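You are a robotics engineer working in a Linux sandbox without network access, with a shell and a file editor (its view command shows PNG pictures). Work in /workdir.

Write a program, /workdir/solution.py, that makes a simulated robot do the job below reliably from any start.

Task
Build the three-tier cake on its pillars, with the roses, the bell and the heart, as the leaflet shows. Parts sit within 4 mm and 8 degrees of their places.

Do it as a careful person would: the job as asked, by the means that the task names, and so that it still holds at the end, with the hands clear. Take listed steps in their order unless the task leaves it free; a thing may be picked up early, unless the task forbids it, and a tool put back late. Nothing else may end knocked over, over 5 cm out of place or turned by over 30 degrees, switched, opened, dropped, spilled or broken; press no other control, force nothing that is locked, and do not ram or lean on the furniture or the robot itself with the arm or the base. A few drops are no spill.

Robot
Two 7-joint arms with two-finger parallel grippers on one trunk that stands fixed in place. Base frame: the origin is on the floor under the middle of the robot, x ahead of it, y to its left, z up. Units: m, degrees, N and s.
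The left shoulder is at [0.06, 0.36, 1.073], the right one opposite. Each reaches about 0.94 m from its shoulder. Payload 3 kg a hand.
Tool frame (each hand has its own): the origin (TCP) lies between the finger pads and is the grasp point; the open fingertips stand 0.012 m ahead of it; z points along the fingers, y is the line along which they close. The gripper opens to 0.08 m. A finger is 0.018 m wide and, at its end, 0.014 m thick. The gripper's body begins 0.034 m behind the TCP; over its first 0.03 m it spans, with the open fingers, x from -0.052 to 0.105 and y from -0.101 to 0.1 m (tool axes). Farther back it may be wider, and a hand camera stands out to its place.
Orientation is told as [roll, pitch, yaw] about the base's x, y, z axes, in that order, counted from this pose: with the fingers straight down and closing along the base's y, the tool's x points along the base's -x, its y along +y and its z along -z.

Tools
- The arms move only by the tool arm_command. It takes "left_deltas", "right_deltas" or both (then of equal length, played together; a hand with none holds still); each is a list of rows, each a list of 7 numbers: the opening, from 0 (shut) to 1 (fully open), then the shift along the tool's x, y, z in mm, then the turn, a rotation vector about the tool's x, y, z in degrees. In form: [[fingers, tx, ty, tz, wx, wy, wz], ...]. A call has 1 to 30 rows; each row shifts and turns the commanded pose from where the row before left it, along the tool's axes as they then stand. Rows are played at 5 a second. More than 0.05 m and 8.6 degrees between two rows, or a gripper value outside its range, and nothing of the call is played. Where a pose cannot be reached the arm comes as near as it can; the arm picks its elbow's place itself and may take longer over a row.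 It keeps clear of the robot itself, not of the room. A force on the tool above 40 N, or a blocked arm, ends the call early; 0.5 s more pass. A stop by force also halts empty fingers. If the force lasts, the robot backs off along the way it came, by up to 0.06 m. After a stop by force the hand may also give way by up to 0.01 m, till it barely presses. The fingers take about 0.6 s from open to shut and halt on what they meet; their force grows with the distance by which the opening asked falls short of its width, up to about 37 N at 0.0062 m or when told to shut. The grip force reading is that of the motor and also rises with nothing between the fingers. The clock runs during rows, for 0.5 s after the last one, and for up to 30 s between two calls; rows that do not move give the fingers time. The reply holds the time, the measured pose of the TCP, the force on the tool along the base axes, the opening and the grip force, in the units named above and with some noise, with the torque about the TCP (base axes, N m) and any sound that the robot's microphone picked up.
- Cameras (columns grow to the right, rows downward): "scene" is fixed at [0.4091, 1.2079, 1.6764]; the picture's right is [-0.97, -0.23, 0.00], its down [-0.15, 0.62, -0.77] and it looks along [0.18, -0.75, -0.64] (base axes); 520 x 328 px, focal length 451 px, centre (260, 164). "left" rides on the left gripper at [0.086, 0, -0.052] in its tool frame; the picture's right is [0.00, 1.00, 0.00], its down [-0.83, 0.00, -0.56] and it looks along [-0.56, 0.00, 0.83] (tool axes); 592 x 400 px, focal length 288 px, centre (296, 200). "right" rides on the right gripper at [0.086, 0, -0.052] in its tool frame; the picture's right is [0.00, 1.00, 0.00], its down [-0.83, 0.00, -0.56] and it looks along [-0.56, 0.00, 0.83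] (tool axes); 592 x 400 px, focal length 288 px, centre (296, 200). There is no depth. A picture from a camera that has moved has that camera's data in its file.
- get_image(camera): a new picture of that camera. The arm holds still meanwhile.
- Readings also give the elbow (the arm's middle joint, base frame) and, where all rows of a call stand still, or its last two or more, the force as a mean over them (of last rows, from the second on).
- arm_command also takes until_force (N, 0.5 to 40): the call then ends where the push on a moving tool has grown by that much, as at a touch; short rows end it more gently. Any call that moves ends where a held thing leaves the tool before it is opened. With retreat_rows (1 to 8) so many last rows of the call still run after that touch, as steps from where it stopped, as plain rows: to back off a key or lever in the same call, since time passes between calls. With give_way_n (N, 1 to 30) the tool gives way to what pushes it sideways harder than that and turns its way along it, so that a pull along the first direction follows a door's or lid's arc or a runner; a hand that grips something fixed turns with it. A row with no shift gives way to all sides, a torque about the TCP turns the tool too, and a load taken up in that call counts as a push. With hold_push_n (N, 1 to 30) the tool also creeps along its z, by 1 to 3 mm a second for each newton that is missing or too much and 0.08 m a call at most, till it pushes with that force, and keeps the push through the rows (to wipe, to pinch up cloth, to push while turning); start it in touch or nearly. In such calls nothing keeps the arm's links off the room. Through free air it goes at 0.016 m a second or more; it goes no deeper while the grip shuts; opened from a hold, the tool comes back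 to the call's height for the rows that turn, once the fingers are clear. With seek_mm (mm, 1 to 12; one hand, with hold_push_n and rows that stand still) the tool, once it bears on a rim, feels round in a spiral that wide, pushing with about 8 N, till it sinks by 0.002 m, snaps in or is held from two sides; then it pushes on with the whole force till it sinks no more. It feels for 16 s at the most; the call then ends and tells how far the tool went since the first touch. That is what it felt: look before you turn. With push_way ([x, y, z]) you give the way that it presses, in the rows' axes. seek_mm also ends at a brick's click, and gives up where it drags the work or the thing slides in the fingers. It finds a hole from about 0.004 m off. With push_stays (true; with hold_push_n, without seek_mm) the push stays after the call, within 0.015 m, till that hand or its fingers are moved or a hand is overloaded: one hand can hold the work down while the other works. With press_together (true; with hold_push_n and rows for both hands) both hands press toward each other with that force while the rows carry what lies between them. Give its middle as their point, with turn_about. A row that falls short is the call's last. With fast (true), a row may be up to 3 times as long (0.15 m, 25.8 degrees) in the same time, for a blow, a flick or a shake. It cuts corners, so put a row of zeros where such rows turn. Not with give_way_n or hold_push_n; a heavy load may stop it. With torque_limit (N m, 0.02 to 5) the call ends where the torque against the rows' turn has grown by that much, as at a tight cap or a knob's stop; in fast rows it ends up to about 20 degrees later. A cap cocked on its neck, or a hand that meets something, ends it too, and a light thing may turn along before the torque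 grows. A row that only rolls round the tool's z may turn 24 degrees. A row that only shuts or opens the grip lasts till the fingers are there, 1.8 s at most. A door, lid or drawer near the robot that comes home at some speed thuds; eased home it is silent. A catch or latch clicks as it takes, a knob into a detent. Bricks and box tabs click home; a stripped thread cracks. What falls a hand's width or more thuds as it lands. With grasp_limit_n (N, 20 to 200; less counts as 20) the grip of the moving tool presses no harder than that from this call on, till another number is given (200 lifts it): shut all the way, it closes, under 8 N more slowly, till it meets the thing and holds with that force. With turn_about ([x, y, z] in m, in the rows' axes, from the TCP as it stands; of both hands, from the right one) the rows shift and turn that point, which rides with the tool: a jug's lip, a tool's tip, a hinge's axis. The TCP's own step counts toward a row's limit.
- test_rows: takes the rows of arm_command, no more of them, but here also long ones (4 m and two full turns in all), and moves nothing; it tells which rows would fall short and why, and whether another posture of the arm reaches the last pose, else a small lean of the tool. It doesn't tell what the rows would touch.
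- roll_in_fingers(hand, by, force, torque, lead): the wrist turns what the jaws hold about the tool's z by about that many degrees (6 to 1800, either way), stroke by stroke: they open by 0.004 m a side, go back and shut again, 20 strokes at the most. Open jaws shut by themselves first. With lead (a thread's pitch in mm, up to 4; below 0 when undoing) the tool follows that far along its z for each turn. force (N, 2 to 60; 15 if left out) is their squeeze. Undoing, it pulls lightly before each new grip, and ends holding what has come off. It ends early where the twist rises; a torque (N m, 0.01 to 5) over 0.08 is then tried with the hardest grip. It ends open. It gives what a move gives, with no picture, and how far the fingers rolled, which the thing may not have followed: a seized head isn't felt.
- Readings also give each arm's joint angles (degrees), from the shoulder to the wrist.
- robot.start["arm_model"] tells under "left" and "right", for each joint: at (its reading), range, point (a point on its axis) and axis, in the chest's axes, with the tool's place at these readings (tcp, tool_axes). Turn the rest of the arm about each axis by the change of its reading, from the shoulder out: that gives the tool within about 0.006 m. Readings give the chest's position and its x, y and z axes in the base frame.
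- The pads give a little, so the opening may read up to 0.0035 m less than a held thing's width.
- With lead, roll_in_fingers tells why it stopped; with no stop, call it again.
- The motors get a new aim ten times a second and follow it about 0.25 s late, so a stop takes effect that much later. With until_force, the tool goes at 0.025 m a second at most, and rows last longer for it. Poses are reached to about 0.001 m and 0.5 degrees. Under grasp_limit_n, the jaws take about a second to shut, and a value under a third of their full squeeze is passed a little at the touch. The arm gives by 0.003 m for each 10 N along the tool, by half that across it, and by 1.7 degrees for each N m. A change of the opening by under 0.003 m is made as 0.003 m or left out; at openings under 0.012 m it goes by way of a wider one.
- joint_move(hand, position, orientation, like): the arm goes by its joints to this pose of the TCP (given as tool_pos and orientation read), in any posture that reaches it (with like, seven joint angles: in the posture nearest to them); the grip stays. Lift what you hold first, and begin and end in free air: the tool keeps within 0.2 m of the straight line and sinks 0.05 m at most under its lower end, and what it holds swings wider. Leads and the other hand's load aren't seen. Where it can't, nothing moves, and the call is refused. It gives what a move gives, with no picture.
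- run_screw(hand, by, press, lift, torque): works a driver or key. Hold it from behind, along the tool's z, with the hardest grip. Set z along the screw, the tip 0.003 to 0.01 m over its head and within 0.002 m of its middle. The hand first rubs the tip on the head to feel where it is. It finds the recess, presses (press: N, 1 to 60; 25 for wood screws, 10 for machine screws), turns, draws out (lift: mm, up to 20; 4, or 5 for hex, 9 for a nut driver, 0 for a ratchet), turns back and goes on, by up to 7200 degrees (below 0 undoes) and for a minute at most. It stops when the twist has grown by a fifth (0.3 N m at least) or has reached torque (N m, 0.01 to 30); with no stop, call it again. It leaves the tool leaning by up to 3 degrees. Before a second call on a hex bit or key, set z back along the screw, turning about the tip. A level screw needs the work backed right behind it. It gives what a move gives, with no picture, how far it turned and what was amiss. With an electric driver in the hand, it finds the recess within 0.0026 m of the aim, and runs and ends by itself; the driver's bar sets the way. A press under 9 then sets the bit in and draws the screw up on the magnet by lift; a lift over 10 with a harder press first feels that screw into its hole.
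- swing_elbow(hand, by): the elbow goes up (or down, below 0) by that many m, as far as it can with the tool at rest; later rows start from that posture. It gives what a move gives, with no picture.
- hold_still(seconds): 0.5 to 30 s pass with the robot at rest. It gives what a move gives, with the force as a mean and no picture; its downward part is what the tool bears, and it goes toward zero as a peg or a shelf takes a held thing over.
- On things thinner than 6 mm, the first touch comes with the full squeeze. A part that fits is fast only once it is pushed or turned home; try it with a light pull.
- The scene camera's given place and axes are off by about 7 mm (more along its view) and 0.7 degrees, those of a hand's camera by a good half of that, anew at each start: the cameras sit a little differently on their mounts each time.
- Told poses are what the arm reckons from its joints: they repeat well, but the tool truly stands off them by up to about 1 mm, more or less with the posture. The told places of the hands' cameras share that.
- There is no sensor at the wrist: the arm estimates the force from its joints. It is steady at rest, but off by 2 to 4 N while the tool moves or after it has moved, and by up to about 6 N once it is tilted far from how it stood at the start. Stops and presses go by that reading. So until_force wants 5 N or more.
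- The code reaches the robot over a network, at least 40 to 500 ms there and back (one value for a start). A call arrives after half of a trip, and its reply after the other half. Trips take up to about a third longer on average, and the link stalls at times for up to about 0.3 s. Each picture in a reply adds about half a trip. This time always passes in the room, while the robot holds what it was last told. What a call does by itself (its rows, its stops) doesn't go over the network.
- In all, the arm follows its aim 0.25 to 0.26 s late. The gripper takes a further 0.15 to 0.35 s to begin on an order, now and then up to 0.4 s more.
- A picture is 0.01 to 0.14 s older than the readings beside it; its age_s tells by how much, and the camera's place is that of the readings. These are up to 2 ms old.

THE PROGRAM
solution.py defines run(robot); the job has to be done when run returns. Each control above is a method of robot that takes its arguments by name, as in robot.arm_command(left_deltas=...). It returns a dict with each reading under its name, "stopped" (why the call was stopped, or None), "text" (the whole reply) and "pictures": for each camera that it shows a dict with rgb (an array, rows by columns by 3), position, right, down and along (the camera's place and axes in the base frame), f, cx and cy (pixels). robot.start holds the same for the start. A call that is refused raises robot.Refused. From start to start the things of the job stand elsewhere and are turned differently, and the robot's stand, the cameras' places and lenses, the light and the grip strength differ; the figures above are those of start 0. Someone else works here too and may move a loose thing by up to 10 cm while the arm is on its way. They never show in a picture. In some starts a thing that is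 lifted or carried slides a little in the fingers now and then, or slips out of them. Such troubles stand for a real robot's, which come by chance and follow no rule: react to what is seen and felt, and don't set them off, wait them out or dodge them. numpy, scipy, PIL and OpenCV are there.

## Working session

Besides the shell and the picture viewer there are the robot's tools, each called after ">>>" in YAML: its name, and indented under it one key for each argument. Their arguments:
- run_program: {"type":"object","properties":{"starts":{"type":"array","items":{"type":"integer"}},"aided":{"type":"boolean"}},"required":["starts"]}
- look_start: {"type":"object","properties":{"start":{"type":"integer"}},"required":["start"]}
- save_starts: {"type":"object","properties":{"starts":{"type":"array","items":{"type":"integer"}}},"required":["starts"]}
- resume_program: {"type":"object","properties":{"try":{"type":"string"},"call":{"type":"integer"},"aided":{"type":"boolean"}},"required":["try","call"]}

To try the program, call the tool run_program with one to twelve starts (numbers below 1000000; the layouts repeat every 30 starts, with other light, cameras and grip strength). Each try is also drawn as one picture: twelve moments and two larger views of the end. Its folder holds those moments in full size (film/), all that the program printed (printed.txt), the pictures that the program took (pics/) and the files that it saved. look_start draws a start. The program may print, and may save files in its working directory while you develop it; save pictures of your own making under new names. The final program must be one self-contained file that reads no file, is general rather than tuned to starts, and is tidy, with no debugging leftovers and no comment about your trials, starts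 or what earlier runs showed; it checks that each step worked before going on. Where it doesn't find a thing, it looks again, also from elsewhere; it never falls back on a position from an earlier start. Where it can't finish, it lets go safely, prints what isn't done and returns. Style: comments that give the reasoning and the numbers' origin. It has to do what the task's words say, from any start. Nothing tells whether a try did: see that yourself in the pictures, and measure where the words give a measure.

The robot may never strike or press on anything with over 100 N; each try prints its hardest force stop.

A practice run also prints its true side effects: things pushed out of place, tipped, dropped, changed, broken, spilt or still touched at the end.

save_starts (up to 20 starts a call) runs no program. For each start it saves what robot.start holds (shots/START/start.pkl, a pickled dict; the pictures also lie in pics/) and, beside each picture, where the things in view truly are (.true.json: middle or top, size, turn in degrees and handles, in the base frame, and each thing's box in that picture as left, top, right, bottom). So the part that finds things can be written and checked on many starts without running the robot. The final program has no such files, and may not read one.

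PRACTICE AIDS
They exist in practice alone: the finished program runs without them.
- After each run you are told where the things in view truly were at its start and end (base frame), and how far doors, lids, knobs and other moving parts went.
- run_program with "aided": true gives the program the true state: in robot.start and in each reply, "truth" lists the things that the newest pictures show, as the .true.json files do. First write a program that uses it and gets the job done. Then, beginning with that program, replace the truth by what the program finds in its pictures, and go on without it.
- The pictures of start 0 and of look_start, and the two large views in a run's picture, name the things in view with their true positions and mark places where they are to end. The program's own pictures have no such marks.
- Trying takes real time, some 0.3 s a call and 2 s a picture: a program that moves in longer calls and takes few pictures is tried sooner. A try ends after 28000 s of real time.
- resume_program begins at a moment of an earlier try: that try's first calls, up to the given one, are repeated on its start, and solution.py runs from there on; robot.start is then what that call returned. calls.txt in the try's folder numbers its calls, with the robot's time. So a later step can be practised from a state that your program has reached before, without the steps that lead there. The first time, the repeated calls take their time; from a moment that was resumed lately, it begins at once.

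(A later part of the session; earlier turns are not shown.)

```bash
cd /workdir && sed -n 420,810p src/d_job.py
```

```text
        left = self.left
        left.opening = pick.width + 0.012
        self.travel(pick.at + 0.045 * UP, pick.axes)
        left.settle((pick.at + 0.03 * UP, pick.axes))
        left.feel((pick.at, pick.axes), 0.003, 5)
        left.pinch(pick.width)
        held = left.axes.T @ (fallen.head - left.at), left.axes.T @ fallen.stem
        self.hanging = part.top
        left.play(left.rows([(left.at + 0.06 * UP, left.axes)], 0.008))
        return None if left.is_empty() else held

    def bare_spot(self):
        """A place on the table before the cake, which neither the foam nor the tray ever covers."""
        return np.array([self.edge + 0.05, self.cake.at[1] - 0.06, self.table])

    def lay_down(self, part, pick, head, stem):
        """Lays the held part on the bare table, with its stem as level as may be."""
        left, blocks = self.left, sum(self.blocks(), [])
        spot = self.bare_spot() + UP * OUTLINE[part.name][:, 1].max()
        at, axes, _ = min(clear_poses(spot, head, 0, pick.width + 0.012, blocks),
                          key=lambda pose: abs(pose[1][2] @ stem) + 60 * pose[2])
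        self.travel(at + 0.03 * UP, axes)
        left.feel((at, axes), 0.003, 5)
        left.grip(pick.width + 0.012)
        self.hanging = 0.012
        left.shift(0.05 * UP, step=0.015)
        return spot

    def hold_out(self, part, head, stem):
        """Offers the held part's stem, pointing straight up, to the right hand; says if the arm can."""
        axes = frame(UP, heading(-90)) @ frame(stem, UP).T
        self.park()
        try:
            self.left.swing((HANDOVER - UP * (OUTLINE[part.name][4, 0] - part.depth + STEM_GRIP) - axes @ head, axes),
                            [0, 0, 30, 135, 90, 55, -30])
        except Trouble:
            return False
        return True

    def regrip(self, part, lean):
        """The right hand holds the part by its stem while the left one takes it anew, from its top.

        The right hand slants down by 25 degrees. It rolls over, which points the head at the left
        one. That grips crosswise, so each pair of pads squares the part in one direction. Returns
        the tip's place in the left tool's frame, or None if the right hand did not find the stem.
        """
        left, right = self.left, self.right
        held_at = part.depth - STEM_GRIP
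        stem_width = 2 * OUTLINE[part.name][0, 1]
        taking = slanted(90, 25)
        giving = taking @ spin('z', 180)
        upward = giving @ taking.T @ -UP    # from the tip to the head, after the roll
        crosswise = slanted(-90, 40) @ spin('z', 90) @ spin('y', -lean)
        grip = part.grip + 0.003    # the right hand's hold is known less exactly than the foam's
        right.opening = stem_width + 0.025
        right.swing((HANDOVER - 0.08 * taking[:, 2], taking), [60, -5, -25, 138, 94, 46, 52])
        try:
            for deeper in (0, 0.012, -0.012):    # the part may have rolled when it was taken up
                right.grip(stem_width + 0.025)
                right.feel((HANDOVER + deeper * heading(90), taking), 0.005)
                right.pinch(stem_width)
                if not right.is_empty():
                    break
            else:
                return None
            left.grip(left.width + 0.016)
            left.shift(-0.08 * left.axes[:, 2])
            right.move((HANDOVER, taking @ spin('z', -90)), (HANDOVER, giving))
            left.opening = part.width + 0.018
            point = HANDOVER + (grip - held_at) * upward
            left.move((point + 0.08 * upward, crosswise))
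            left.feel((point, crosswise), 0.005)
            left.pinch(part.width)
            return left.axes.T @ (right.at - held_at * upward - left.at)
        finally:
            right.grip(stem_width + 0.025)
            right.shift(-0.08 * right.axes[:, 2])
            right.swing((RIGHT_PARK, upright(0)), right.first_posture)
            self.park()

    def fetch(self, part, around, slot, turn, lean):
        """Finds a part that has fallen near a point and stands it in its slot again. One that can't
        be handed over as it was taken up is first laid on the bare table."""
        missed, ruled_out = [], []
        for _ in range(8):
            self.left.grip(FULL_OPENING)
            self.hanging = 0.012
            fallen = self.search(part, around, ruled_out)
            around, pick = fallen.head, plan_pick(part, fallen, sum(self.blocks(), []), missed)
            held = pick and self.pick_up(part, fallen, pick)
            if held:
                tip = self.regrip(part, lean) if pick.handy and self.hold_out(part, *held) else None
                if tip is not None:
                    self.insert(part, tip, slot, turn, lean, in_foam=True)
                    return
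                around = self.lay_down(part, pick, *held)
            elif pick and (fallen.score > PLAIN or not any(flat(old.at - around) < 0.02 for old in missed)):
                missed.append(pick)
            else:
                ruled_out.append(Block(Place(around, 0), 0, 0.01))
        raise Trouble(f'the {part.name} could not be fetched')

    # ---- the tray ----

    def move_tray(self, goal, hand_turn, beside_middle=False, slack=0.015):
        """Pinches the tray's front wall and slides it to `goal`, keeping clear of the cake."""
        def pinch(tray, lift=0.0):
            # While the middle tier is there, the wall is free only near its right end, and the
            # hand leans to lift its camera over the cake. Fingertips are 6 mm down the wall.
            axes = upright(tray.yaw + hand_turn, -25 * beside_middle)
            return tray(0.0013 - TRAY_HALF[0], -0.1045 * beside_middle, 0.0065 + lift), axes

        def on_the_way(share):
            # A tray that is turned lags in the pinch, so it gets more room in the middle of its way.
            # There its front is also raised a little, lest the hand press it onto the table.
            middle = np.sin(np.pi * share)
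            room = 0.01 + 0.0005 * abs(goal.yaw - self.tray.yaw) * middle
            return pinch(clear_of_cake(self.tray.towards(goal, share), self.cake.at, room), 0.0015 * middle)

        left = self.left
        for _ in range(4):
            left.opening = 0.026
            self.travel(*pinch(self.tray, 0.025))
            if left.feel(pinch(self.tray), 0.005):
                left.grip(0, grasp_limit_n=200)
                if 0.001 < left.width < 0.006:
                    left.slide([on_the_way(share) for share in np.linspace(0, 1, 17)[1:]], 0.012)
                    self.tray = goal
                left.grip(0.026)
            left.shift(0.03 * UP)
            self.locate_tray()
            if flat(self.tray.at - goal.at) < slack and abs(self.tray.yaw - goal.yaw) < 330 * slack:
                return
        raise Trouble('the tray could not be moved')

    def bring_tray(self, yaw, hand_turn, beside_middle=False):
        """Brings the tray as near to the right arm as the table's edge and the cake allow."""
        self.locate_tray()
        self.tray_home = self.tray_home or self.tray
        spot = Place([self.edge + OVERHANG_MARGIN, self.cake.at[1], self.tray.at[2]], yaw)
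        self.move_tray(clear_of_cake(spot, self.cake.at), hand_turn, beside_middle)

    def put_tray_back(self):
        """Turns the tray back first, away from the cake, and then pushes it straight home."""
        home = Place(self.tray_home.at + [0, 0.01, 0], self.tray_home.yaw)
        self.park()
        self.locate_tray()
        self.move_tray(Place([self.tray.at[0], *home.at[1:]], home.yaw), 90, slack=0.03)
        self.move_tray(home, 90, slack=0.025)

    # ---- the upper tiers ----

    def sight_top_hole(self, feet):
        """The camera's place and the top tier's one hole, as it appears at the expected height."""
        view = self.look()
        holes = find_holes(view, feet(z=TOP.height), 0.025)
        if len(holes) != 1:
            raise Trouble(f'the {TOP.name} is not where it should be')
        return view.at, holes[0]

    def sight_tier(self, tier, feet):
        """The middle of the top of a tier whose feet are expected at `feet`, and the place of its feet.

        The top tier's hole gives its distance by its size, but neither its turn nor its tilt.
        """
        if tier is TOP:
            camera, hole = self.sight_top_hole(feet)
            top = camera + (hole[:3] - camera) * self.hole_radius / hole[4]
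            return top, Place(hole[:3] - tier.height * UP, feet.yaw)
        view = self.look()
        match = match_tier(view, MIDDLE_HOLES, feet.raised(tier.height), 0.08, 2)
        if not match:
            raise Trouble(f'the {tier.name} is not where it should be')
        top, axis = tier_in_space(view, match)
        return top.at, Place(top.at - tier.height * axis, top.yaw)

    def locate_on_tray(self, tier):
        near = Place(at_height(self.tray(*tier.on_tray), self.table + RISER + tier.height), self.tray.yaw)
        if tier is MIDDLE:
            top = self.locate_tier(tier.name, near, MIDDLE_HOLES)
        else:
            top = self.locate_top(near)
        return Place(top(z=-tier.height), top.yaw)

    def locate_top(self, near):
        def find(view, near):
            holes = find_holes(view, near.at, 0.04)
            return Place(holes[0, :3], near.yaw) if len(holes) == 1 else None
        return self.locate(TOP.name, near, (0.02, 0, 0.07), find)

    def take_up(self, cradle, feet):
        """Slides the fingers under the tier and lifts it off its riser. Returns where it stood."""
        tier, inside = cradle.tier, np.array(cradle.tier.inside)
        cradle.go(0.03, at=feet(z=-0.002))
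        cradle.go(0.02, back=0.025)
        for tries_left in (2, 1, 0):
            _, seen = self.sight_tier(tier, feet)
            feet = Place(at_height(seen.at, feet.at[2]), seen.yaw)
            cradle.go(0.006, at=feet(z=-0.002), yaw=feet.yaw, back=0)
            cradle.go(0.002, inside=inside)
            _, before = self.sight_tier(tier, feet)
            cradle.go(0.003, at=feet(z=0.009))
            _, after = self.sight_tier(tier, cradle.feet())
            lean = after.at - before.at
            if flat(lean) < 0.0014 or tier is MIDDLE or not tries_left:
                break
            # The top tier has little rim to spare. It leans toward a finger that is not in far enough.
            cradle.go(0.003, at=feet(z=-0.002))
            cradle.go(0.003, inside=(-0.001, -0.001))
            inside[np.argmin([lean @ heading(feet.yaw + turn) for turn in cradle.turns])] += 0.0012
        # Clear of the riser, the fingers go in fully.
        cradle.go(0.006, at=feet(z=0.02), pitch=cradle.low_pitch())
        cradle.go(0.002, inside=(Cradle.SNUG, Cradle.SNUG))
        cradle.go(0.012, at=feet(z=0.07), pitch=(tier.carrying, tier.carrying))
        if self.sight_tier(tier, cradle.feet())[0][2] < feet.at[2] + tier.height + 0.035:
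            raise Trouble(f'the {tier.name} was not lifted')
        if tier is TOP:    # its height is known now, which tells how large its hole looks in this light
            self.hole_radius = self.sight_top_hole(cradle.feet())[1][4]
        return feet

    def set_down(self, cradle, seat):
        """Lowers the tier's sockets onto the pegs and draws the fingers out from under it."""
        tier, hover = cradle.tier, PEG + 0.003
        # The right fingers are over roses and stay above them. The left ones, between roses, go on
        # down, so the tier drops onto the pegs on their side first.
        over_roses = cradle.depth() - tier.room + 0.0003
        for x, y, yaw in ((0, 0, 0), (0, 0, 2.5), (0, 0, -2.5), (0.002, 0, 0), (-0.002, 0, 0),
                          (0, 0.002, 0), (0, -0.002, 0), (0, 0, 5), (0, 0, -5)):
            cradle.go(0.004, at=at_height(cradle.hold.at, seat.at[2] + hover), rise=(0, 0))
            for _ in range(3):
                _, seen = self.sight_tier(tier, cradle.feet())
                off, turn = at_height(seat(x, y) - seen.at, 0), seat.yaw + yaw - seen.yaw
                if flat(off) < 0.0006 and abs(turn) < 0.7:
                    break
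                cradle.go(0.002, at=cradle.hold.at + off, yaw=cradle.hold.yaw + turn)
            cradle.go(0.0015, rise=(over_roses - hover, over_roses - hover))
            cradle.go(0.0015, rise=(-0.0005 - hover, over_roses - hover))
            cradle.go(0.002, inside=(-0.003, -0.01))
            top, _ = self.sight_tier(tier, seat)
            if top[2] < seat.at[2] + tier.height + PEG / 2 and flat(top - seat.at) < 0.005:
                return
            cradle.go(0.002, rise=(-0.002 - hover, over_roses - 0.001 - hover))
            cradle.go(0.002, inside=(Cradle.SNUG, Cradle.SNUG))
        raise Trouble(f'the {tier.name} did not go onto its pillars')

    def centre(self, cradle, seat):
        """On their way out the right fingers drag the tier to the end of its 2 mm of play. Their
        ends push its plate back to the middle, while the left camera watches from above."""
        tier, way = cradle.tier, heading(cradle.hold.yaw + cradle.turns[1])
        ahead, _, up = spin('y', tier.carrying) @ ([0.012, 0, 0] - Cradle.CORNER[::-1])
        cradle.go(0.006, back=0.025)
        cradle.go(0.02, at=seat.at, rise=(0.09, PLATE - up), inside=(-0.02, -ahead - 0.007), back=0)
        depth = -0.001
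        for _ in range(4):
            _, feet = self.sight_tier(tier, seat)
            short = (seat.at - feet.at) @ way
            if short < 0.0007:
                break
            if cradle.hold.inside[1] > -ahead - 0.006:
                depth = min(depth + short, 0.002)
            cradle.go(0.0015, inside=(-0.02, depth - ahead))
        cradle.go(0.006, inside=(-0.02, -ahead - 0.015))

    def abandon(self, cradle, feet, height):
        """Carries a tier that still lies on the fingers back to its riser, and draws them out."""
        tier = cradle.tier
        if min(cradle.hold.inside) > 0:
            if cradle.hold.at[2] > feet.at[2] + 0.02:
                if cradle.hold.at[2] < height - 0.005:
                    cradle.go(0.004, at=at_height(cradle.hold.at, height), rise=(0, 0))
                cradle.go(0.012, at=at_height(feet.at, height), yaw=feet.yaw)
                cradle.go(0.012, at=feet(z=0.02), pitch=cradle.low_pitch())
                cradle.go(0.002, inside=tier.inside)
            cradle.go(0.003, at=feet(z=-0.002), pitch=tier.pitch)
        cradle.go(0.006, back=0.04)

    def withdraw(self):
        """Takes both hands away from a tier, the right one first, back along its fingers."""
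        left, right = self.left, self.right
        right.shift(-0.13 * right.axes[:, 2])
        right.play(right.rows([(right.at + 0.06 * UP, right.axes)], 0.04))    # as far as the left arm lets it
        right.swing((RIGHT_READY, upright(0)), right.first_posture)
        right.move((RIGHT_PARK, upright(0)))
        over = at_height(left.at, max(left.at[2] + 0.04, self.cake.at[2] + 0.05))
        left.move((over, left.axes), (over - [0.05, 0, 0], upright(60)))
        self.park()

    def reach_for(self, tier, turns, postures):
        """Brings both hands over the tier on the tray. Returns them and the place of its feet."""
        feet = self.locate_on_tray(tier)
        cradle = Cradle((self.left, self.right), tier, turns,
                        Hold(feet(z=0.08), feet.yaw, tier.pitch, (-0.001, -0.001), (0, 0), 0.08))
        self.left.opening = self.right.opening = FULL_OPENING
        self.travel(at_height(cradle.aims[0][0], 1.0), upright(feet.yaw + turns[0] + 180))
        self.left.swing(cradle.aims[0], postures[0])
        self.right.move((RIGHT_READY, upright(0)))
        self.right.swing(cradle.aims[1], postures[1])
        return cradle, feet

    def is_still_there(self, tier, feet):
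        try:
            return flat(self.sight_tier(tier, feet)[1].at - feet.at) < 0.015
        except Trouble:
            return False

    def set_tier(self, tier, tray_yaw, hand_turn, turns, postures):
        for _ in range(3):
            self.bring_tray(tray_yaw, hand_turn, beside_middle=tier is MIDDLE)
            self.check_cake()
            cradle, feet = self.reach_for(tier, turns, postures)
            if self.is_still_there(tier, feet):
                break
            self.withdraw()
        else:
            raise Trouble(f'the {tier.name} does not stay where it is')
        seat = self.cake.raised(tier.storey)
        high = seat(z=PEG + 0.03)
        try:
            feet = self.take_up(cradle, feet)
            cradle.go(0.012, at=at_height(cradle.hold.at, high[2]))
            cradle.go(0.012, at=high, yaw=seat.yaw)
            self.set_down(cradle, seat)
        except Trouble:
            self.abandon(cradle, feet, high[2])
            self.withdraw()
            raise
        self.cake = seat.raised(tier.height)
        self.built += [((0, 0), seat.at[2] + FEET + PLATE, tier.plate), ((0, 0), self.cake.at[2], tier.plate - LEDGE)]
        # The two storeys' play should not add up, so the top tier makes up for half the middle one's.
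        self.centre(cradle, Place(seat.at - self.off_axis / 2, seat.yaw))
        self.withdraw()

    def set_middle_tier(self):
        self.set_tier(MIDDLE, 35, 90, (-98, 42), ([-41, 30, 9, 134, 72, 48, 22], [29, 80, 40, 66, -60, 9, -180]))
        seat, self.holes = self.cake, MIDDLE_HOLES
        self.cake = self.locate_tier(MIDDLE.name, seat, self.holes)
        if flat(self.cake.at - seat.at) < 0.004:    # any more, and the whole cake has been moved
            self.off_axis = at_height(self.cake.at - seat.at, 0)

    def set_top_tier(self):
        turn = min(65, 66 - self.cake.yaw)    # the right wrist's stop lets it point 66 degrees to the left
        self.set_tier(TOP, 15 - turn, -90, (turn - 150, turn),
                      ([-12, 49, -5, 94, 40, 80, 25], [55, 76, -2, 51, -72, 18, -91]))
        self.holes = TOP_HOLES
        self.cake = self.locate_top(self.cake)

    # ---- the whole ----

    def give_up(self):
        """Lowers what the left hand still holds onto the bare table, lets it go and clears the table."""
        left = self.left
        if left.opening == 0:
            if not left.is_empty() and self.hanging > 0.012:
                self.travel(self.bare_spot() + UP * (self.hanging + 0.01), upright(0))
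                left.feel((self.bare_spot() + 0.016 * UP, left.axes), 0.002, 5)
            left.grip(left.width + 0.012)
        self.hanging = 0.012
        self.park()

    def steps(self):
        return [
            ('finding the bottom tier', self.survey),
            ('drawing the foam nearer', self.draw_foam_near),
            ('the bell', lambda: self.set_part(BELL, BELL.slots[0], (0, 0))),
            ('the large roses', lambda: self.set_roses(LARGE_ROSE)),
            ('the long pillars', self.set_long_pillars),
            ('the middle tier', self.set_middle_tier),
            ('the small roses', lambda: self.set_roses(SMALL_ROSE)),
            ('the short pillars', self.set_short_pillars),
            ('the top tier', self.set_top_tier),
            ('the heart', lambda: self.set_part(HEART, HEART.slots[0], (0, 0), -90)),
            ('putting the tray back', self.put_tray_back),
            ('putting the foam back', self.put_foam_back),
            ('taking the hand away', self.park),
        ]


def run(robot):
    job = Job(robot)
    steps = job.steps()
    try:
        while steps:
            steps[0][1]()
            steps.pop(0)
        print('The cake is built.')
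    except Exception as trouble:    # whatever it was, the hands have to end safe
        print(f'Stopped: {trouble}. Not done: ' + ', '.join(name for name, _ in steps))
        with suppress(Trouble, robot.Refused):
            job.give_up()
```

```bash
cd /workdir && cat src/b_see.py; cat src/z_dev.py; cat t66.py t67.py an.py ed.py
```

```text
# ---------------------------------------------------------------- seeing

class View:
    """A picture with its camera, corrected by `mount`: shift, rotation vector and focal factor."""

    def __init__(self, picture, mount):
        self.picture, self.rgb = picture, picture['rgb']
        u, _, vt = np.linalg.svd(np.array([picture[k] for k in ('right', 'down', 'along')]).T)
        self.at = np.array(picture['position']) + u @ vt @ mount[:3]
        self.axes = u @ vt @ Rotation.from_rotvec(mount[3:6]).as_matrix()
        self.focal = picture['f'] * (1 + mount[6])
        self.middle = np.array([picture['cx'], picture['cy']]) - 0.5    # pixel centres are whole

    def pixels(self, points):
        seen = (points - self.at) @ self.axes
        return seen[..., :2] / np.maximum(seen[..., 2:], 1e-4) * self.focal + self.middle

    def shows(self, points, margin=3):
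        pixels = self.pixels(points)
        return ((pixels > margin) & (pixels < np.array(self.rgb.shape[1::-1]) - margin)).all(-1)

    def to_level(self, points, z):
        """Slides points along their lines of sight to the height z."""
        sight = points - self.at
        return self.at + sight * (z - self.at[2]) / sight[..., 2:]

    def sample(self, image, points):
        where = np.moveaxis(self.pixels(points), -1, 0)[::-1]
        values = [map_coordinates(layer, where, order=1, mode='nearest') for layer in cv2.split(image)]
        return np.stack(values, -1) if image.ndim == 3 else values[0]

    def plan(self, image, place, half, cell):
        """The image as if seen from straight above, on the level square about `place`.

        Rows run along the place's x. Also gives each cell's point; unseen cells are black.
        """
        steps = np.arange(-round(half / cell), round(half / cell) + 1) * cell
        grid = place.at + steps[:, None, None] * heading(place.yaw) \
            + steps[None, :, None] * heading(place.yaw + 90)
        pixels = np.clip(self.pixels(grid), -10, 1e4).astype(np.float32)
        return cv2.remap(image, pixels[..., 0], pixels[..., 1], cv2.INTER_LINEAR), grid

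    def brightness(self):
        return self.rgb.astype(np.float32).mean(2)

    def colour(self, mark):
        """Where the picture is pink, yellow or (for None) blue, in any of the light's casts."""
        soft = cv2.GaussianBlur(self.rgb.astype(np.float32), (0, 0), 0.7)
        hue, saturation, value = cv2.split(cv2.cvtColor(soft, cv2.COLOR_RGB2HSV))
        middle, spread, least = {PINK: (345, 25, 0.25), YELLOW: (45, 22, 0.45), None: (208, 22, 0.2)}[mark]
        return ((abs(wrapped(hue - middle)) < spread) & (saturation > least) & (value > 14)).astype(np.float32)


def blobs(mask, grid, smallest, largest):
    """The centres and radii of the roundish patches in a plan's mask."""
    cell = flat(grid[1, 0] - grid[0, 0])
    count, labels, stats, _ = cv2.connectedComponentsWithStats(mask.astype(np.uint8))
    for label in range(1, count):
        left, top, width, height, area = stats[label]
        radius = cell * np.sqrt(area / np.pi)
        if smallest < radius < largest and area > 0.45 * max(width, height) ** 2:
            box = np.s_[top:top + height, left:left + width]
            yield grid[box][labels[box] == label].mean(0), radius


def trace_rim(view, brightness, centre, radius):
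    """Fits a circle to a dark patch's rim. None unless that is round, as an unhidden hole's is."""
    angles = np.radians(np.arange(0, 360, 12))
    spokes = np.c_[np.cos(angles), np.sin(angles), 0 * angles]
    pixel = np.linalg.norm(centre - view.at) / view.focal
    terms = np.c_[spokes[:, :2], np.ones(len(spokes))]
    for _ in range(3):
        band = 0.0007 + 2 * pixel
        radii = np.linspace(max(radius - band, 0.3 * radius), radius + band, 40)
        rise = np.diff(view.sample(brightness, centre + spokes[:, None] * radii[:, None]), axis=1)
        weight = np.maximum(rise, 0) ** 2 + 1e-9
        rim = weight @ (radii[1:] + radii[:-1]) / 2 / weight.sum(1)
        fit = np.linalg.lstsq(terms, rim, rcond=None)[0]
        centre, radius = centre + [fit[0], fit[1], 0], fit[2]
    if np.std(terms @ fit - rim) < 0.0001 + 0.25 * pixel and view.shows(centre + spokes * radius).all():
        return centre, radius
    return None


def find_holes(view, around, half):
    """Rows of (x, y, z, mark, radius) for the holes in a level surface through `around`."""
    brightness = view.brightness()
    plan, grid = view.plan(brightness, Place(around, 0), half, 0.0006)
    # Closing over 17 mm fills the holes but keeps the soft, wide shadows of the hand.
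    ground = cv2.morphologyEx(cv2.GaussianBlur(plan, (0, 0), 1), cv2.MORPH_CLOSE, np.ones((29, 29)))
    holes = []
    for centre, radius in blobs((plan < 0.7 * ground) & (ground > 45), grid, 0.0015, 0.008):
        rim = trace_rim(view, brightness, centre, radius)
        if rim and 0.002 < rim[1] < 0.007:
            holes.append((*rim[0], SMALL if rim[1] < 0.0042 else LARGE, rim[1]))
    return np.array(holes).reshape(-1, 5)


def find_roses(view, around, half):
    """Rows like those of find_holes for the heads of roses whose tips are at the height of `around`."""
    roses = []
    for mark, part in ((PINK, LARGE_ROSE), (YELLOW, SMALL_ROSE)):
        plan, grid = view.plan(view.colour(mark), Place(around + UP * ROSE_MIDDLE[mark], 0), half, 0.0008)
        solid = cv2.morphologyEx((plan > 0.5).astype(np.uint8), cv2.MORPH_CLOSE, np.ones((5, 5)))
        for centre, radius in blobs(solid, grid, 0.42 * part.width, 0.68 * part.width):
            if view.shows(Place(centre, 0).points(radius * np.r_[np.eye(2), -np.eye(2)]), 0).all():
                roses.append((*centre, mark, radius))
    return np.array(roses).reshape(-1, 5)


Match = namedtuple('Match', 'place seen known error')


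def matches(marks, pattern, z, slack):
    """Every way to lay the pattern on two or more of the marks, those with the most marks first."""
    seen, known = marks[:, 0] + 1j * marks[:, 1], pattern[:, 0] + 1j * pattern[:, 1]
    alike = marks[:, 3, None] == pattern[:, 2]
    spans = known[None] - known[:, None]
    found = {}
    for i, j in combinations(range(len(seen)), 2):
        span = seen[j] - seen[i]
        fitting = np.outer(alike[i], alike[j]) & (abs(abs(spans) - abs(span)) < slack) & (spans != 0)
        for a, b in np.argwhere(fitting):
            laid = (known - (known[a] + known[b]) / 2) * np.exp(1j * np.angle(span / spans[a, b]))
            pairs = np.argwhere(alike & (abs(laid + (seen[i] + seen[j]) / 2 - seen[:, None]) < slack))
            found[pairs.tobytes()] = pairs.T
    result = []
    for which, whose in found.values():
        p, q = seen[which], known[whose]
        turn = np.exp(1j * np.angle(np.vdot(q - q.mean(), p - p.mean())))
        centre = p.mean() - turn * q.mean()
        place = Place([centre.real, centre.imag, z], np.angle(turn, deg=True))
        result.append(Match(place, marks[which, :3], pattern[whose], np.std(centre + turn * q - p)))
    return sorted(result, key=lambda match: (-len(match.seen), match.error))


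def match_tier(view, pattern, near, half, least, roses=False, doubt=0.0):
    """The tier's marks in a view; its height may be off by `doubt`. The marks repeat every
    90 degrees: takes the turn nearest to that of `near`."""
    marks = find_holes(view, near.at, half)
    if roses:
        marks = np.vstack([marks, find_roses(view, near.at - UP * LARGE_ROSE.depth, half)])
    found = []
    for rise in np.arange(-doubt, doubt + 0.001, 0.006):
        raised = np.c_[view.to_level(marks[:, :3], marks[:, 2:3] + rise), marks[:, 3:]]
        for match in matches(raised, pattern, near.at[2] + rise, 0.004):
            match.place.yaw = near.yaw + wrapped(match.place.yaw - near.yaw)
            if len(match.seen) >= least and abs(match.place.yaw - near.yaw) <= 45:
                found.append(match)
    # Two marks fit in more than one way; then the nearest place is the right one.
    return min(found, key=lambda match: (-len(match.seen), match.error + 0.01 * flat(match.place.at - near.at)),
               default=None)


def tier_in_space(view, match):
    """The place of a tier's top and its upward axis, from the perspective of its holes alone."""
    pixels = view.pixels(match.seen)

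    def misfit(guess):
        axes = Rotation.from_euler('zxy', guess[3:], degrees=True).as_matrix()
        points = guess[:3] / 1000 + match.known[:, :2] @ axes[:, :2].T
        return np.r_[(view.pixels(points) - pixels).ravel(), 0.03 * guess[4:]]    # near level

    fit = least_squares(misfit, np.r_[match.place.at * 1000, match.place.yaw, 0, 0]).x
    return Place(fit[:3] / 1000, fit[3]), Rotation.from_euler('zxy', fit[3:], degrees=True).apply(UP)


def calibrate(sightings, bottom):
    """The camera's mount and the bottom tier's place that explain the holes in all views best."""
    def misfit(guess):
        place = Place(guess[7:10], np.degrees(guess[10]))
        errors = [(View(view.picture, guess[:7]).pixels(place.points(match.known))
                   - view.pixels(match.seen)).ravel() for view, match in sightings]
        # A hand's camera is told to sit within about 4 mm and 0.4 degrees; 0.4 px is the noise.
        return np.concatenate(errors + [0.4 * guess[:7] / ([0.004] * 3 + [0.007] * 3 + [0.005])])

    fit = least_squares(misfit, np.r_[np.zeros(7), bottom.at, np.radians(bottom.yaw)], x_scale=0.01)
    return fit.x[:7], Place(fit.x[7:10], np.degrees(fit.x[10])), np.sqrt(np.mean(fit.fun ** 2))


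def foam_marks(view, around, half):
    return np.vstack([find_holes(view, around, half), find_roses(view, around - UP * FOAM_DEPTH, half)])


def match_foam(view, near, half):
    """The foam's place from its roses and empty holes, or None."""
    marks = foam_marks(view, near.at, half)
    blue = view.colour(None)
    # The marks lie on an even grid, so a match may be off by a row or a column. The right one has
    # blue just inside the foam's outline and none well outside it.
    square = np.array([(x, y) for x in np.linspace(-1, 1, 9) for y in np.linspace(-1, 1, 9)])
    square = square[abs(square).max(1) == 1]
    best, found = 0, None
    for match in matches(marks, FOAM_MARKS, near.at[2], 0.0035)[:40]:
        inside, outside = (match.place.points(square * (FOAM_HALF + rim)) for rim in (-0.012, 0.03))
        agree = view.sample(blue, inside)[view.shows(inside)].sum() \
            - view.sample(blue, outside)[view.shows(outside)].sum()
        if len(match.seen) >= 5 and agree >= 8 and len(match.seen) + agree > best:
            best, found = len(match.seen) + agree, match
    return found


def have_moved(marks, places):
    """Whether the marks that are seen are plainly not at any of the places where they were."""
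    gaps = np.linalg.norm(marks[:, None, :2] - places[:, :2], axis=2)
    return len(marks) > 1 and np.median(gaps.min(1)) > 0.005


def find_tip(view, near, hole, aside):
    """How far a stem's tip is above `near` and, by `aside` at most, beside it; zero if that isn't plain."""
    cell, side = 0.0003, np.cross(UP, near - view.at) / flat(near - view.at)
    grid = near + cell * (np.arange(-100, 65)[:, None, None] * UP + np.arange(-40, 41)[:, None] * side)
    face = np.log(view.sample(view.rgb + 10.0, grid))
    # White on cream differs more in hue than in brightness.
    face = cv2.GaussianBlur(3 * face - 2 * face.mean(2, keepdims=True), (0, 0), 1.3)
    slope = np.stack(np.gradient(face, axis=(0, 1)), -1)
    outline = np.array(TIP_OUTLINE[hole]) / cell
    rows, columns = np.mgrid[15:120, 40 - round(aside / cell):41 + round(aside / cell)]    # 25 mm down, 6 up
    score = 1.0
    for way in (1, -1):
        for start, end in zip(outline * [1, way], outline[1:] * [1, way]):
            along = (end - start) / np.linalg.norm(end - start)
            edge = np.linalg.norm(slope @ [along[1], -along[0]], axis=2) - np.linalg.norm(slope @ along, axis=2)
            edge = np.sqrt(np.clip(edge, 0, 0.1))
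            steps = np.linspace(start, end, 12).round().astype(int)
            score = score * np.mean([edge[rows + i, columns + j] for i, j in steps], 0) ** 0.5
    score[rows > 108] *= 0.6    # a part slides down far more readily than up
    best = np.argmax(score)
    # A thin stem is plain even when faint; a white pillar is easily mistaken for its own shadow.
    return (grid[rows.flat[best], columns.flat[best]] - near) * (score.max() > (0.028 if hole == SMALL else 0.06))


# A part that lies somewhere: the middle of its head, the way its stem points, and how plain it is.
# A part in full view scores 0.5 to 0.6; half hidden or on the icing about 0.4, as chance patterns may.
Fallen = namedtuple('Fallen', 'head stem score')
FAINT, PLAIN = 0.36, 0.47


def in_most_views(scores):
    """A part may be hidden in one view, and a chance pattern fits only one."""
    return np.tensordot([0.25, 0.5, 0.25], np.sort(scores, axis=0)[-3:], 1)


def contrast(first, second):
    return np.minimum(np.linalg.norm(first - second, axis=-1), 0.6)


def outline_score(part, view, tints, heads, stems, band):
    """For each guess at a part's pose, how much the picture changes across its outline: on both
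    sides of the stem, on both sides of the head, and at the tip. The stem itself is evenly white."""
    heights, radii = OUTLINE[part.name].T
    axis = heads[:, None] + (heights[4] - np.r_[heights, 0])[:, None] * stems[:, None]
    sight = unit(heads - view.at)
    side = unit(np.cross(stems, UP if part is HEART else sight))    # the heart lies flat
    sides = np.array([side, -side])[:, :, None]
    inner = view.sample(tints, axis[:, :6] + sides * np.maximum(radii - band - 0.0005, 0)[:, None])
    edges = contrast(inner, view.sample(tints, axis[:, :6] + sides * (radii + band)[:, None]))
    beyond = view.sample(tints, axis[:, 6] + (band + 0.001) * unit(np.cross(sight, np.cross(stems, sight))))
    stem = inner[:, :, :3].mean((0, 2))
    uneven = np.linalg.norm(inner[:, :, :3] - stem[:, None], axis=-1).mean((0, 2))
    signs = [*edges[:, :, :3].mean(2) - uneven, *edges[:, :, 3:].mean(2), contrast(beyond, inner[:, :, 0].mean(0))]
    white = np.clip(1.5 - np.ptp(stem, axis=1), 0.2, 1)
    return np.exp(np.log(np.maximum(signs, 0.01)).mean(0)) * white * view.shows(heads)


def head_score(part, view, tints, spots):
    """How likely the part's head is at each spot: by its colour, which must fill more than the cake's
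    ribbon does, or as a patch unlike its surroundings."""
    if part.name in COLOUR:
        return view.sample(cv2.GaussianBlur(view.colour(COLOUR[part.name]), (0, 0), 7), spots) * view.shows(spots)
    ring = (OUTLINE[part.name][4, 1] + 0.006) * np.array([view.axes @ heading(a) for a in range(0, 360, 45)])
    middle = view.sample(cv2.GaussianBlur(tints, (0, 0), 2), spots)
    around = contrast(view.sample(tints, spots[:, None] + ring), middle[:, None])
    return np.sort(around, axis=1)[:, 1:6].mean(1) * view.shows(spots)


def find_fallen(part, views, floor):
    """The pose of a part lying over one of the `floor` points that fits three or more views best."""
    pictures = []
    for view in views:
        tints = np.log(cv2.GaussianBlur(view.rgb.astype(np.float32), (0, 0), 0.6) + 10)
        pictures.append((view, 2.5 * tints - 1.5 * tints.mean(2, keepdims=True)))
    rest = 0.004 if part is HEART else OUTLINE[part.name][4, 1] - 0.001
    # A short part may rest with its stem at any slope, or lean on something; the long ones lie nearly level.
    slopes, count, rises = ((-15, 0, 15), 36, (0, 0.005, 0.011)) if part.top > 0.06 else \
        (range(-75, 91, 15), 24, (0, 0.005, 0.011, 0.017))
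    spots = np.vstack([floor + UP * (rest + rise) for rise in rises])
    likely = in_most_views([head_score(part, *picture, spots) for picture in pictures])
    spots = spots[np.argsort(-likely)[:100 if part.name in COLOUR else 1000]]
    stems = np.array([spin('z', yaw) @ spin('y', -slope)[:, 0] for slope in slopes
                      for yaw in np.arange(0, 360, 360 / int(count * np.cos(np.radians(slope)) + 1))])
    heads, stems = np.repeat(spots, len(stems), 0), np.tile(stems, (len(spots), 1))
    # The best guesses are scattered again, each time less, and judged by a narrower band.
    random = np.random.default_rng(0)
    for band, keep, scatter in ((0.0035, 300, 1), (0.003, 100, 0.7), (0.0022, 40, 0.5), (0.0015, 20, 0.3),
                                (0.0015, 20, 0.15), (0.0015, 1, 0)):
        score = in_most_views([outline_score(part, *picture, heads, stems, band) for picture in pictures])
        best = np.repeat(np.argsort(-score)[:keep], 60)
        heads = heads[best] + random.normal(0, 0.002 * scatter, (len(best), 3))
        stems = unit(stems[best] + random.normal(0, 0.1 * scatter, (len(best), 3)))
    return Fallen(heads[0], stems[0], score.max())


def find_table_edge(view, near):
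    """The x of the table's front edge, where the grey top gives way to the dark floor, or None."""
    plan, grid = view.plan(view.brightness(), Place(near, 0), 0.12, 0.001)
    strip = plan[:, 80:160]
    level = np.log(np.median(strip, axis=1) + 1)
    seen = (strip > 0).all(1)
    drops = [(np.median(level[i + 4:i + 24]) - np.median(level[i - 24:i - 4]), i)
             for i in range(24, len(level) - 24) if seen[i - 24:i + 24].all()]
    if not drops or max(drops)[0] < 0.35:
        return None
    rows = np.array([i for drop, i in drops if drop > 0.8 * max(drops)[0]])
    return grid[rows[np.argmax(level[rows + 1] - level[rows - 1])], 0, 0]


def find_tray(view, near, leeway, turn):
    """The tray's place within `leeway` and `turn` of `near`, by the bright line of its rim, or None."""
    brightness = np.log(view.brightness() + 10)

    def best(around, yaw, leeway, cell):
        plan, grid = view.plan(brightness, Place(around, yaw), TRAY_HALF[0] + leeway + 0.01, cell)
        middle, spread = len(plan) // 2, round(leeway / cell)
        sides = np.round((TRAY_HALF - 0.0013) / cell).astype(int)    # the wall is 2.6 mm thick
        score = []
        for axis in (0, 1):
            image = plan if axis == 0 else plan.T
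            # A line that is brighter than what lies 4 mm to both sides of it.
            beside = np.maximum(*(np.roll(image, way * round(0.004 / cell), 0) for way in (1, -1)))
            line = cv2.blur(np.clip(image - beside, 0, 0.3), (2 * sides[1 - axis] - round(0.02 / cell) | 1, 1))
            for way in (1, -1):
                side = np.roll(line, way * sides[axis], 0)[(slice(middle - spread, middle + spread + 1),) * 2]
                score.append(side if axis == 0 else side.T)
        total = np.sqrt(np.maximum(score, 0)).mean(0) ** 2    # four faint sides beat one bright one
        i, j = np.unravel_index(np.argmax(total), total.shape)
        return total[i, j], yaw, grid[middle - spread + i, middle - spread + j]

    def search(around, yaws, leeway, cell):
        return max((best(around, yaw, leeway, cell) for yaw in yaws), key=lambda found: found[0])

    _, yaw, centre = search(near.at, near.yaw + np.arange(-turn, turn + 0.1, 1.0), leeway, 0.002)
    score, yaw, centre = search(centre, yaw + np.arange(-1.2, 1.3, 0.2), 0.004, 0.001)
    return Place(centre, yaw) if score > 0.04 else None




# ======== development hooks ========
import pickle as _pk, sys as _sys, traceback as _tb
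_run = run
_print = print; _notes = []
def print(*a):
    s = ' '.join(map(str, a)); _notes.append(s)
    if not s.startswith(('tray ', 'middle tier ', 'top tier ', 'foam [')): _print(s)
class _Spy:
    def __init__(s, robot):
        s._r = robot; s.start = robot.start; s.Refused = robot.Refused; s.log = []; s.n = 0; s.job = None
    def __getattr__(s, name):
        f = getattr(s._r, name)
        def call(**kw):
            s.n += 1
            fr = _sys._getframe(1); st = []
            while fr and fr.f_code.co_name != 'run':
                if fr.f_code.co_name not in ('<lambda>', 'play', 'call'): st.append(f'{fr.f_code.co_name}')
                fr = fr.f_back
            rep = f(**kw); j = s.job
            e = {k: v for k, v in rep.items() if k != 'pictures'}
            e.update(n=s.n, call=name, stack=st, kw=kw, pics={c: {k: v for k, v in p.items() if k != 'rgb'} for c, p in rep.get('pictures', {}).items()})
            if j:
                e['state'] = {k: ((v.at, v.yaw) if isinstance(v, Place) else v) for k, v in vars(j).items() if isinstance(v, (Place, float, np.ndarray, str, int))}
                e['hand'] = (j.left.at, j.left.axes, j.left.width)
                fr = _sys._getframe(1); e['loc'] = {}
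                while fr and fr.f_code.co_name != 'run':
                    if 'cradle' in fr.f_locals: c = fr.f_locals['cradle']; e['cradle'] = (tuple(c.hold), c.aims)
                    for k in ('part', 'slot', 'hole', 'tier', 'lean'):
                        if k in fr.f_locals and k not in e['loc']:
                            v = fr.f_locals[k]; e['loc'][k] = v.name if hasattr(v, 'name') else v
                    fr = fr.f_back
            s.log.append(e)
            if rep.get('stopped') and 'feel' not in st and 'enter' not in st: print(' ', s.n, st[1:3], e.get('loc', {}).get('part', ''), rep['stopped'][:70], np.round(rep.get('left_force', 0)))
            return rep
        return call
_init = Job.__init__
def _newinit(s, robot):
    _init(s, robot); robot.job = s
Job.__init__ = _newinit
_steps = Job.steps
def _newsteps(s):
    steps = _steps(s)
    if _RESUME:
        for k, v in _RESUME[1].items(): setattr(s, k, Place(*v) if isinstance(v, tuple) else v)
        s.holes = BOTTOM_HOLES if s.holes[0, 0] > 0.03 else MIDDLE_HOLES
        s.left.opening = min(s.left.width, 0.08); s.left.first_posture = [6, 7, 5, 120, 0, 53, 11]; s.right.first_posture = [6, -20, 7, 137, 3, 62, 11]
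        steps = steps[_RESUME[0]:]
        for k, p in ((2, BELL), (3, LARGE_ROSE), (4, LONG_PILLAR), (6, SMALL_ROSE), (7, SHORT_PILLAR)):
            if _RESUME[0] > k: s.waiting = [w for w in s.waiting if w[0] is not p]
    def wrap(name, f):
        def g():
            s.step = name
            f()
        return name, g
    return [wrap(*x) for x in steps[:_LAST]]
Job.steps = _newsteps
def run(robot):
    spy = _Spy(robot)
    try: _run(spy)
    except Exception: print(_tb.format_exc()[-900:])
    open('notes.txt', 'w').write('\n'.join(_notes))
    _pk.dump(spy.log, open('log.pkl', 'wb')); print('calls', spy.n)
from an import *
import sys,core; sys.modules['solution']=core
def centre_of(e,tier,inside=0.0055):
    rim=np.sqrt(tier.plate**2-0.04**2); out=[]
    for h in ('left','right'):
        p,R=pose(e,h); w=unit(R[:,2]*[1,1,0]); out.append(p+R@Cradle.CORNER+(rim-inside)*w+UP*(tier.height/2-FEET))
    return out
if __name__=='__main__':
  for d in sys.argv[1:]:
    L=log(d); print(d)
    for e in L:
        if e['state']['step']=='the top tier' and 'cradle' in e and e['call']=='arm_command' and e['stack'][0]=='go':
            t=truth(e,'top cake'); l,r=centre_of(e,TOP); c=(l+r)/2
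            print(e['n'],e['stack'][1][:8],'l-r',((l-r)*1000).round(1),'tier',*([((t[0]['centre']-c)*1000).round(1),t[0]['yaw'],'hold',round(e['cradle'][0][1]-90),'tilt',t[0]['tilt']] if t else []),np.round(e['right_joint angles']).astype(int)[4:])
from t66 import *
ds=[d for d in sorted(glob.glob(sys.argv[1])) if os.path.exists(d+'/log.pkl')]
tier,step,nm=(TOP,'the top tier','top cake') if len(sys.argv)<3 else (MIDDLE,'the middle tier','middle cake')
for d in ds:
    try: L=pickle.load(open(d+'/log.pkl','rb'))
    except Exception: continue
    es=[e for e in L if e.get('state',{}).get('step')==step and 'cradle' in e and e['call']=='arm_command' and e['stack'][0]=='go']
    car=[i for i,e in enumerate(es) if e['stack'][1]=='set_tier']
    if not car or len(es[0]['cradle'][0])!=6: continue
    o=''
    for i in [car[0]-4,car[0]-3,car[0]-2,car[0]-1]+car[-2:]+[car[-1]+1]:
        if i>=len(es): continue
        e=es[i]; l,r=centre_of(e,tier); wl,wr=[unit(pose(e,h)[1][:,2]*[1,1,0]) for h in('left','right')]
        op=unit(wl+wr); ac=unit(wr-wl); t=truth(e,nm)
        o+=f" |{(l-r)@ac*1000:4.1f}"+(f" {(t[0]['centre']-(l+r)/2)@op*1000:4.1f} t{t[0]['tilt']}" if t else '')
    sd=[e for e in es if e['stack'][1]=='set_down']
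    if sd:
        h=sd[-1]['cradle'][0]; seat=sd[-1]['state']['cake'][0]; o+=f"  hole {-(h[0]-seat)[:2]@op[:2]*1000:4.1f} {-(h[0]-seat)[:2]@ac[:2]*1000:4.1f} n{len(sd)}"
        t=truth(sd[0],nm)
        if t: o+=f" yaw {wrapped(t[0]['yaw']-h[1],90):.0f}"
    print(d[5:].replace('_start','/').ljust(8),o)
import pickle,glob,os,cv2,numpy as np
from core import *
from mont import montage
np.set_printoptions(precision=4,suppress=True,linewidth=170)
def log(d):
    d=sorted(glob.glob(f'runs/{d}*'),key=len)[0]; L=pickle.load(open(d+'/log.pkl','rb'))
    fs=sorted(glob.glob(d+'/pics/*.png'),key=lambda f:int(os.path.basename(f).split('_')[0])); P=[e for e in L if e['pics']]
    for e,f in zip(P[::-1],fs[::-1]): e['file']=f
    return L
def view(e):
    c=list(e['pics'])[0]; return View(dict(e['pics'][c],rgb=cv2.imread(e['file'])[...,::-1].copy()),e['state']['mount'])
def pics(L,*keys): return [e for e in L if e['pics'] and all(k in e['stack'] for k in keys)]
def show(es,out='v/a.png',cols=4,sc=0.7,crop=None):
    ims=[cv2.imread(e['file'])[::-1,::-1].copy() for e in es]
    if crop: ims=[i[crop[0]:crop[1],crop[2]:crop[3]].copy() for i in ims]
    montage(ims,out,cols,sc,[str(e['n']) for e in es])
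def truth(e,name): return [t for t in e.get('truth',[]) if name in t['name']]
def pose(e,h): return np.array(e[h+'_tool_pos']),Rotation.from_euler('xyz',e[h+'_orientation'],degrees=True).as_matrix()@FINGERS_DOWN
def cradle_report(d,name):
    L=log(d)
    for e,f in zip(L,L[1:]):
        if 'cradle' in e and 'cradle' in f and e['stack'][0]=='go' and e['loc']['tier'].startswith(name) and truth(e,name+' cake'):
            t=truth(e,name+' cake')[0]; aims=f['cradle'][3]; o=''
            for h,a in zip(('left','right'),aims):
                p,R=pose(e,h); o+=f" {h[0]} {((p-a[0])*1000).round(1)} {np.degrees(Rotation.from_matrix(a[1].T@R).magnitude()):.1f} F{np.round(e[h+'_force']).astype(int)}"
            tier=MIDDLE if name=='middle' else TOP; rim=np.sqrt(tier.plate**2-tier.opening**2/4); a=aims[0]; z=a[1][:,2]*[1,1,0]; z/=np.linalg.norm(z)
            c=a[0]+a[1]@[0.009,0,0.012-tier.under+f['cradle'][2]]+rim*z+UP*(tier.height/2-FEET)
            print(e['n'],((t['centre']-c)*1000).round().astype(int),t['yaw'],t['tilt'],o,'j6',round(e['right_joint angles'][5]),(e['stopped'] or '')[:30])
TN={'large rose':'large sugar','small rose':'small sugar','bell':'bell','heart':'heart','short pillar':'short pillar','long pillar':'long pillar'}
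def held(e):
    p,R,w=e['hand']; part=[q for q in PARTS if q.name==e['loc']['part']][0]
    t=min(truth(e,TN[part.name]),key=lambda t:np.linalg.norm(t['centre']-p),default=None)
    if t is None or np.linalg.norm(t['centre']-p)>0.05: return None
    d=(t['centre']-(p-UP*(part.grip-part.top/2)))*1000; yaw=np.degrees(np.arctan2(-R[0,1],R[1,1]))
    return (spin('z',-yaw)@d).round().astype(int).tolist(),t['tilt']
A,B,C,D,Z=[f'/workdir/src/{n}.py' for n in ('a_base','b_see','c_move','d_job','z_dev')]
def sub(f,a,b):
    s=open(f).read(); assert s.count(a)==1,(s.count(a),a); open(f,'w').write(s.replace(a,b))
def between(f,a,b,new):
    s=open(f).read(); assert s.count(a)==1,(s.count(a),a); i=s.index(a); j=s.index(b,i+1) if b else len(s); open(f,'w').write(s[:i]+new+s[j:])
```

```bash
cd /workdir && ls runs | tail -40; python3 t67.py 'runs/06*' 2>&1 | tail -30; python3 t66.py 062_start99 062_start102 2>&1 | cut -c1-170 | tail -70
```

```text
048_start19
048_start20
049_start16
050_start84
050_start85
050_start86
050_start87
050_start88
050_start89
050_start90
050_start91
050_start92
050_start93
050_start94
050_start95
051_start84
052_start90
053_start16
054_start16
055_start16
056_start16
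057_start16
058_start84
059_start84
060_start100
060_start101
060_start102
060_start103
060_start104
060_start105
060_start106
060_start107
060_start96
060_start97
060_start98
060_start99
061_start102
062_start102
062_start99
063_start102
062/102   | 5.4  1.5 t1 | 5.6  1.4 t0 | 2.1  2.3 t1 | 2.5  2.0 t1 | 3.4  2.3 t1 | 3.1  3.3 t2 | 3.0  3.4 t1  hole  3.2  1.1 n6 yaw -2
062/99    | 3.8  0.7 t0 | 3.0  0.9 t0 |-0.8  1.3 t0 | 1.5  1.4 t1 | 2.3  0.7 t0 | 2.3  1.5 t1 | 2.3  1.3 t1  hole  1.1  2.6 n7 yaw -2
062_start99
425 take_up l-r [105.5  65.   -5.7] tier [  4.8 -15.6 -53.3] -139.0 hold -139 tilt 0 [-82  38 -78]
426 take_up l-r [40.4 24.8 -1.7] tier [  1.3  -5.2 -15. ] -139.0 hold -139 tilt 0 [-80  37 -83]
428 take_up l-r [10.9  6.9  0.5] tier [ 0.2 -0.6  2.5] -139.0 hold -139 tilt 0 [-79  36 -87]
429 take_up l-r [3.  2.5 0.8] tier [-0.4 -1.2  2.1] -139.0 hold -139 tilt 0 [-79  37 -88]
431 take_up l-r [3.1 2.2 0.7] tier [ 0.1 -0.8  0.3] -139.0 hold -139 tilt 0 [-78  37 -88]
433 take_up l-r [2.6 1.5 0.7] tier [ 0.8 -0.5  0.5] -140.0 hold -139 tilt 0 [-86  36 -77]
434 take_up l-r [-0.8 -0.2  1. ] tier [ 1.1 -0.9  0.7] -141.0 hold -139 tilt 0 [-86  36 -77]
435 take_up l-r [1.5 0.4 1.4] tier [ 2.  -0.4  1.3] -142.0 hold -139 tilt 1 [-102   39  -60]
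438 set_tier l-r [ 1.7 -0.3  1.8] tier [ 1.6 -0.4  1.3] -142.0 hold -139 tilt 1 [-94  40 -69]
439 set_tier l-r [1.  2.1 1.3] tier [1.5 1.  1.4] -117.0 hold -139 tilt 0 [-127    3  -57]
440 set_tier l-r [ 0.2  2.3 -0.8] tier [1.9 2.  0.6] -92.0 hold -114 tilt 1 [ -64   10 -196]
441 set_down l-r [ 0.3  2.3 -1. ] tier [1.8 2.7 1. ] -92.0 hold -90 tilt 1 [ -64    8 -197]
443 set_down l-r [ 0.1  2.1 -1.1] tier [1.6 2.6 1.1] -92.0 hold -90 tilt 1 [ -65    8 -197]
445 set_down l-r [ 0.2  2.4 -0.9] tier [0.8 2.8 1. ] -92.0 hold -90 tilt 1 [ -65    8 -196]
447 set_down l-r [ 0.3  2.4 -0.9] tier [1.6 2.3 0.6] -92.0 hold -90 tilt 1 [ -65    8 -196]
448 set_down l-r [ 0.2  2.3 -1.4] tier [1.4 2.8 1.3] -92.0 hold -90 tilt 1 [ -65    8 -197]
449 set_down l-r [-0.2  0.8 -5.6] tier [1.8 4.1 0.8] -92.0 hold -90 tilt 4 [ -65    8 -197]
450 set_down l-r [ 4.6 22.7 -5.6] tier [ 3.7  5.  -2.1] -89.0 hold -90 tilt 0 [ -66    5 -193]
452 centre l-r [12.4 65.3 -5.5] tier [  9.6   3.6 -13.2] -88.0 hold -90 tilt 0 [ -68    3 -189]
453 centre l-r [ 7.5 47.6 71. ] tier [  4.8  -1.8 -54.7] -88.0 hold -90 tilt 0 [ -66    5 -192]
455 centre l-r [ 5.3 43.  71.5] tier [  4.6  -3.2 -53.3] -89.0 hold -90 tilt 0 [ -66    6 -193]
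457 centre l-r [10.8 54.7 71. ] tier [  7.2   2.6 -54.5] -89.0 hold -90 tilt 0 [ -67    4 -190]
062_start102
419 take_up l-r [104.1  65.7  -5.5] tier [  6.1 -14.6 -54.7] -136.0 hold -136 tilt 0 [-72  38 -86]
420 take_up l-r [39.2 25.  -2.6] tier [  2.6  -4.7 -16.1] -136.0 hold -136 tilt 0 [-69  38 -94]
422 take_up l-r [10.3  7.6  0.7] tier [ 0.5 -0.5  1.2] -136.0 hold -136 tilt 0 [ -65   40 -102]
423 take_up l-r [ 4.1  3.4 -0.6] tier [ 1.  -0.3  0.6] -136.0 hold -136 tilt 0 [ -53   39 -106]
425 take_up l-r [ 3.4  4.9 -1.3] tier [ 2.1 -0.5  0. ] -136.0 hold -136 tilt 1 [ -55   38 -103]
427 take_up l-r [ 3.5  4.9 -0.7] tier [ 1.  -1.1 -0.1] -135.0 hold -136 tilt 0 [-64  33 -89]
428 take_up l-r [ 0.9  2.6 -1. ] tier [ 2.3 -1.3 -0.3] -136.0 hold -136 tilt 1 [-63  33 -90]
429 take_up l-r [ 1.1  3.  -1.6] tier [ 2.1 -1.1  0.4] -137.0 hold -136 tilt 1 [-76  31 -70]
432 set_tier l-r [ 1.9  3.  -1.1] tier [ 2.5 -1.2 -0.3] -137.0 hold -136 tilt 1 [-73  32 -78]
433 set_tier l-r [ 1.6  3.  -1.7] tier [ 3.   0.2 -0. ] -112.0 hold -136 tilt 1 [-121   -5  -45]
434 set_tier l-r [ 1.3  2.9 -2.5] tier [ 3.6  1.8 -0.1] -88.0 hold -111 tilt 2 [ -67    8 -190]
435 set_down l-r [ 0.9  2.9 -1.7] tier [ 3.7  2.  -0.8] -88.0 hold -86 tilt 1 [ -67    6 -192]
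437 set_down l-r [ 0.3  3.6 -2.5] tier [ 3.7  2.2 -0.7] -88.0 hold -86 tilt 2 [ -68    6 -190]
439 set_down l-r [ 1.4  3.7 -2. ] tier [ 4.2  2.4 -0.6] -89.0 hold -86 tilt 1 [ -68    5 -190]
441 set_down l-r [ 1.5  3.7 -1.7] tier [ 3.7  1.6 -0.1] -89.0 hold -86 tilt 1 [ -68    5 -190]
442 set_down l-r [ 0.6  3.7 -7.6] tier [ 4.3  3.6 -0.3] -89.0 hold -86 tilt 5 [ -68    5 -190]
443 set_down l-r [ 5.6 25.4 -7.3] tier [ 6.3  5.4 -4. ] -88.0 hold -86 tilt 0 [ -69    3 -188]
445 centre l-r [13.2 69.1 -6.4] tier [ 11.1   5.7 -15.4] -86.0 hold -86 tilt 0 [ -71    1 -183]
446 centre l-r [ 9.1 52.2 68.7] tier [  5.1   2.  -56.5] -86.0 hold -86 tilt 0 [ -69    3 -186]
448 centre l-r [11.5 59.5 69.1] tier [  6.7   5.9 -56.4] -86.0 hold -86 tilt 0 [ -70    2 -185]
```

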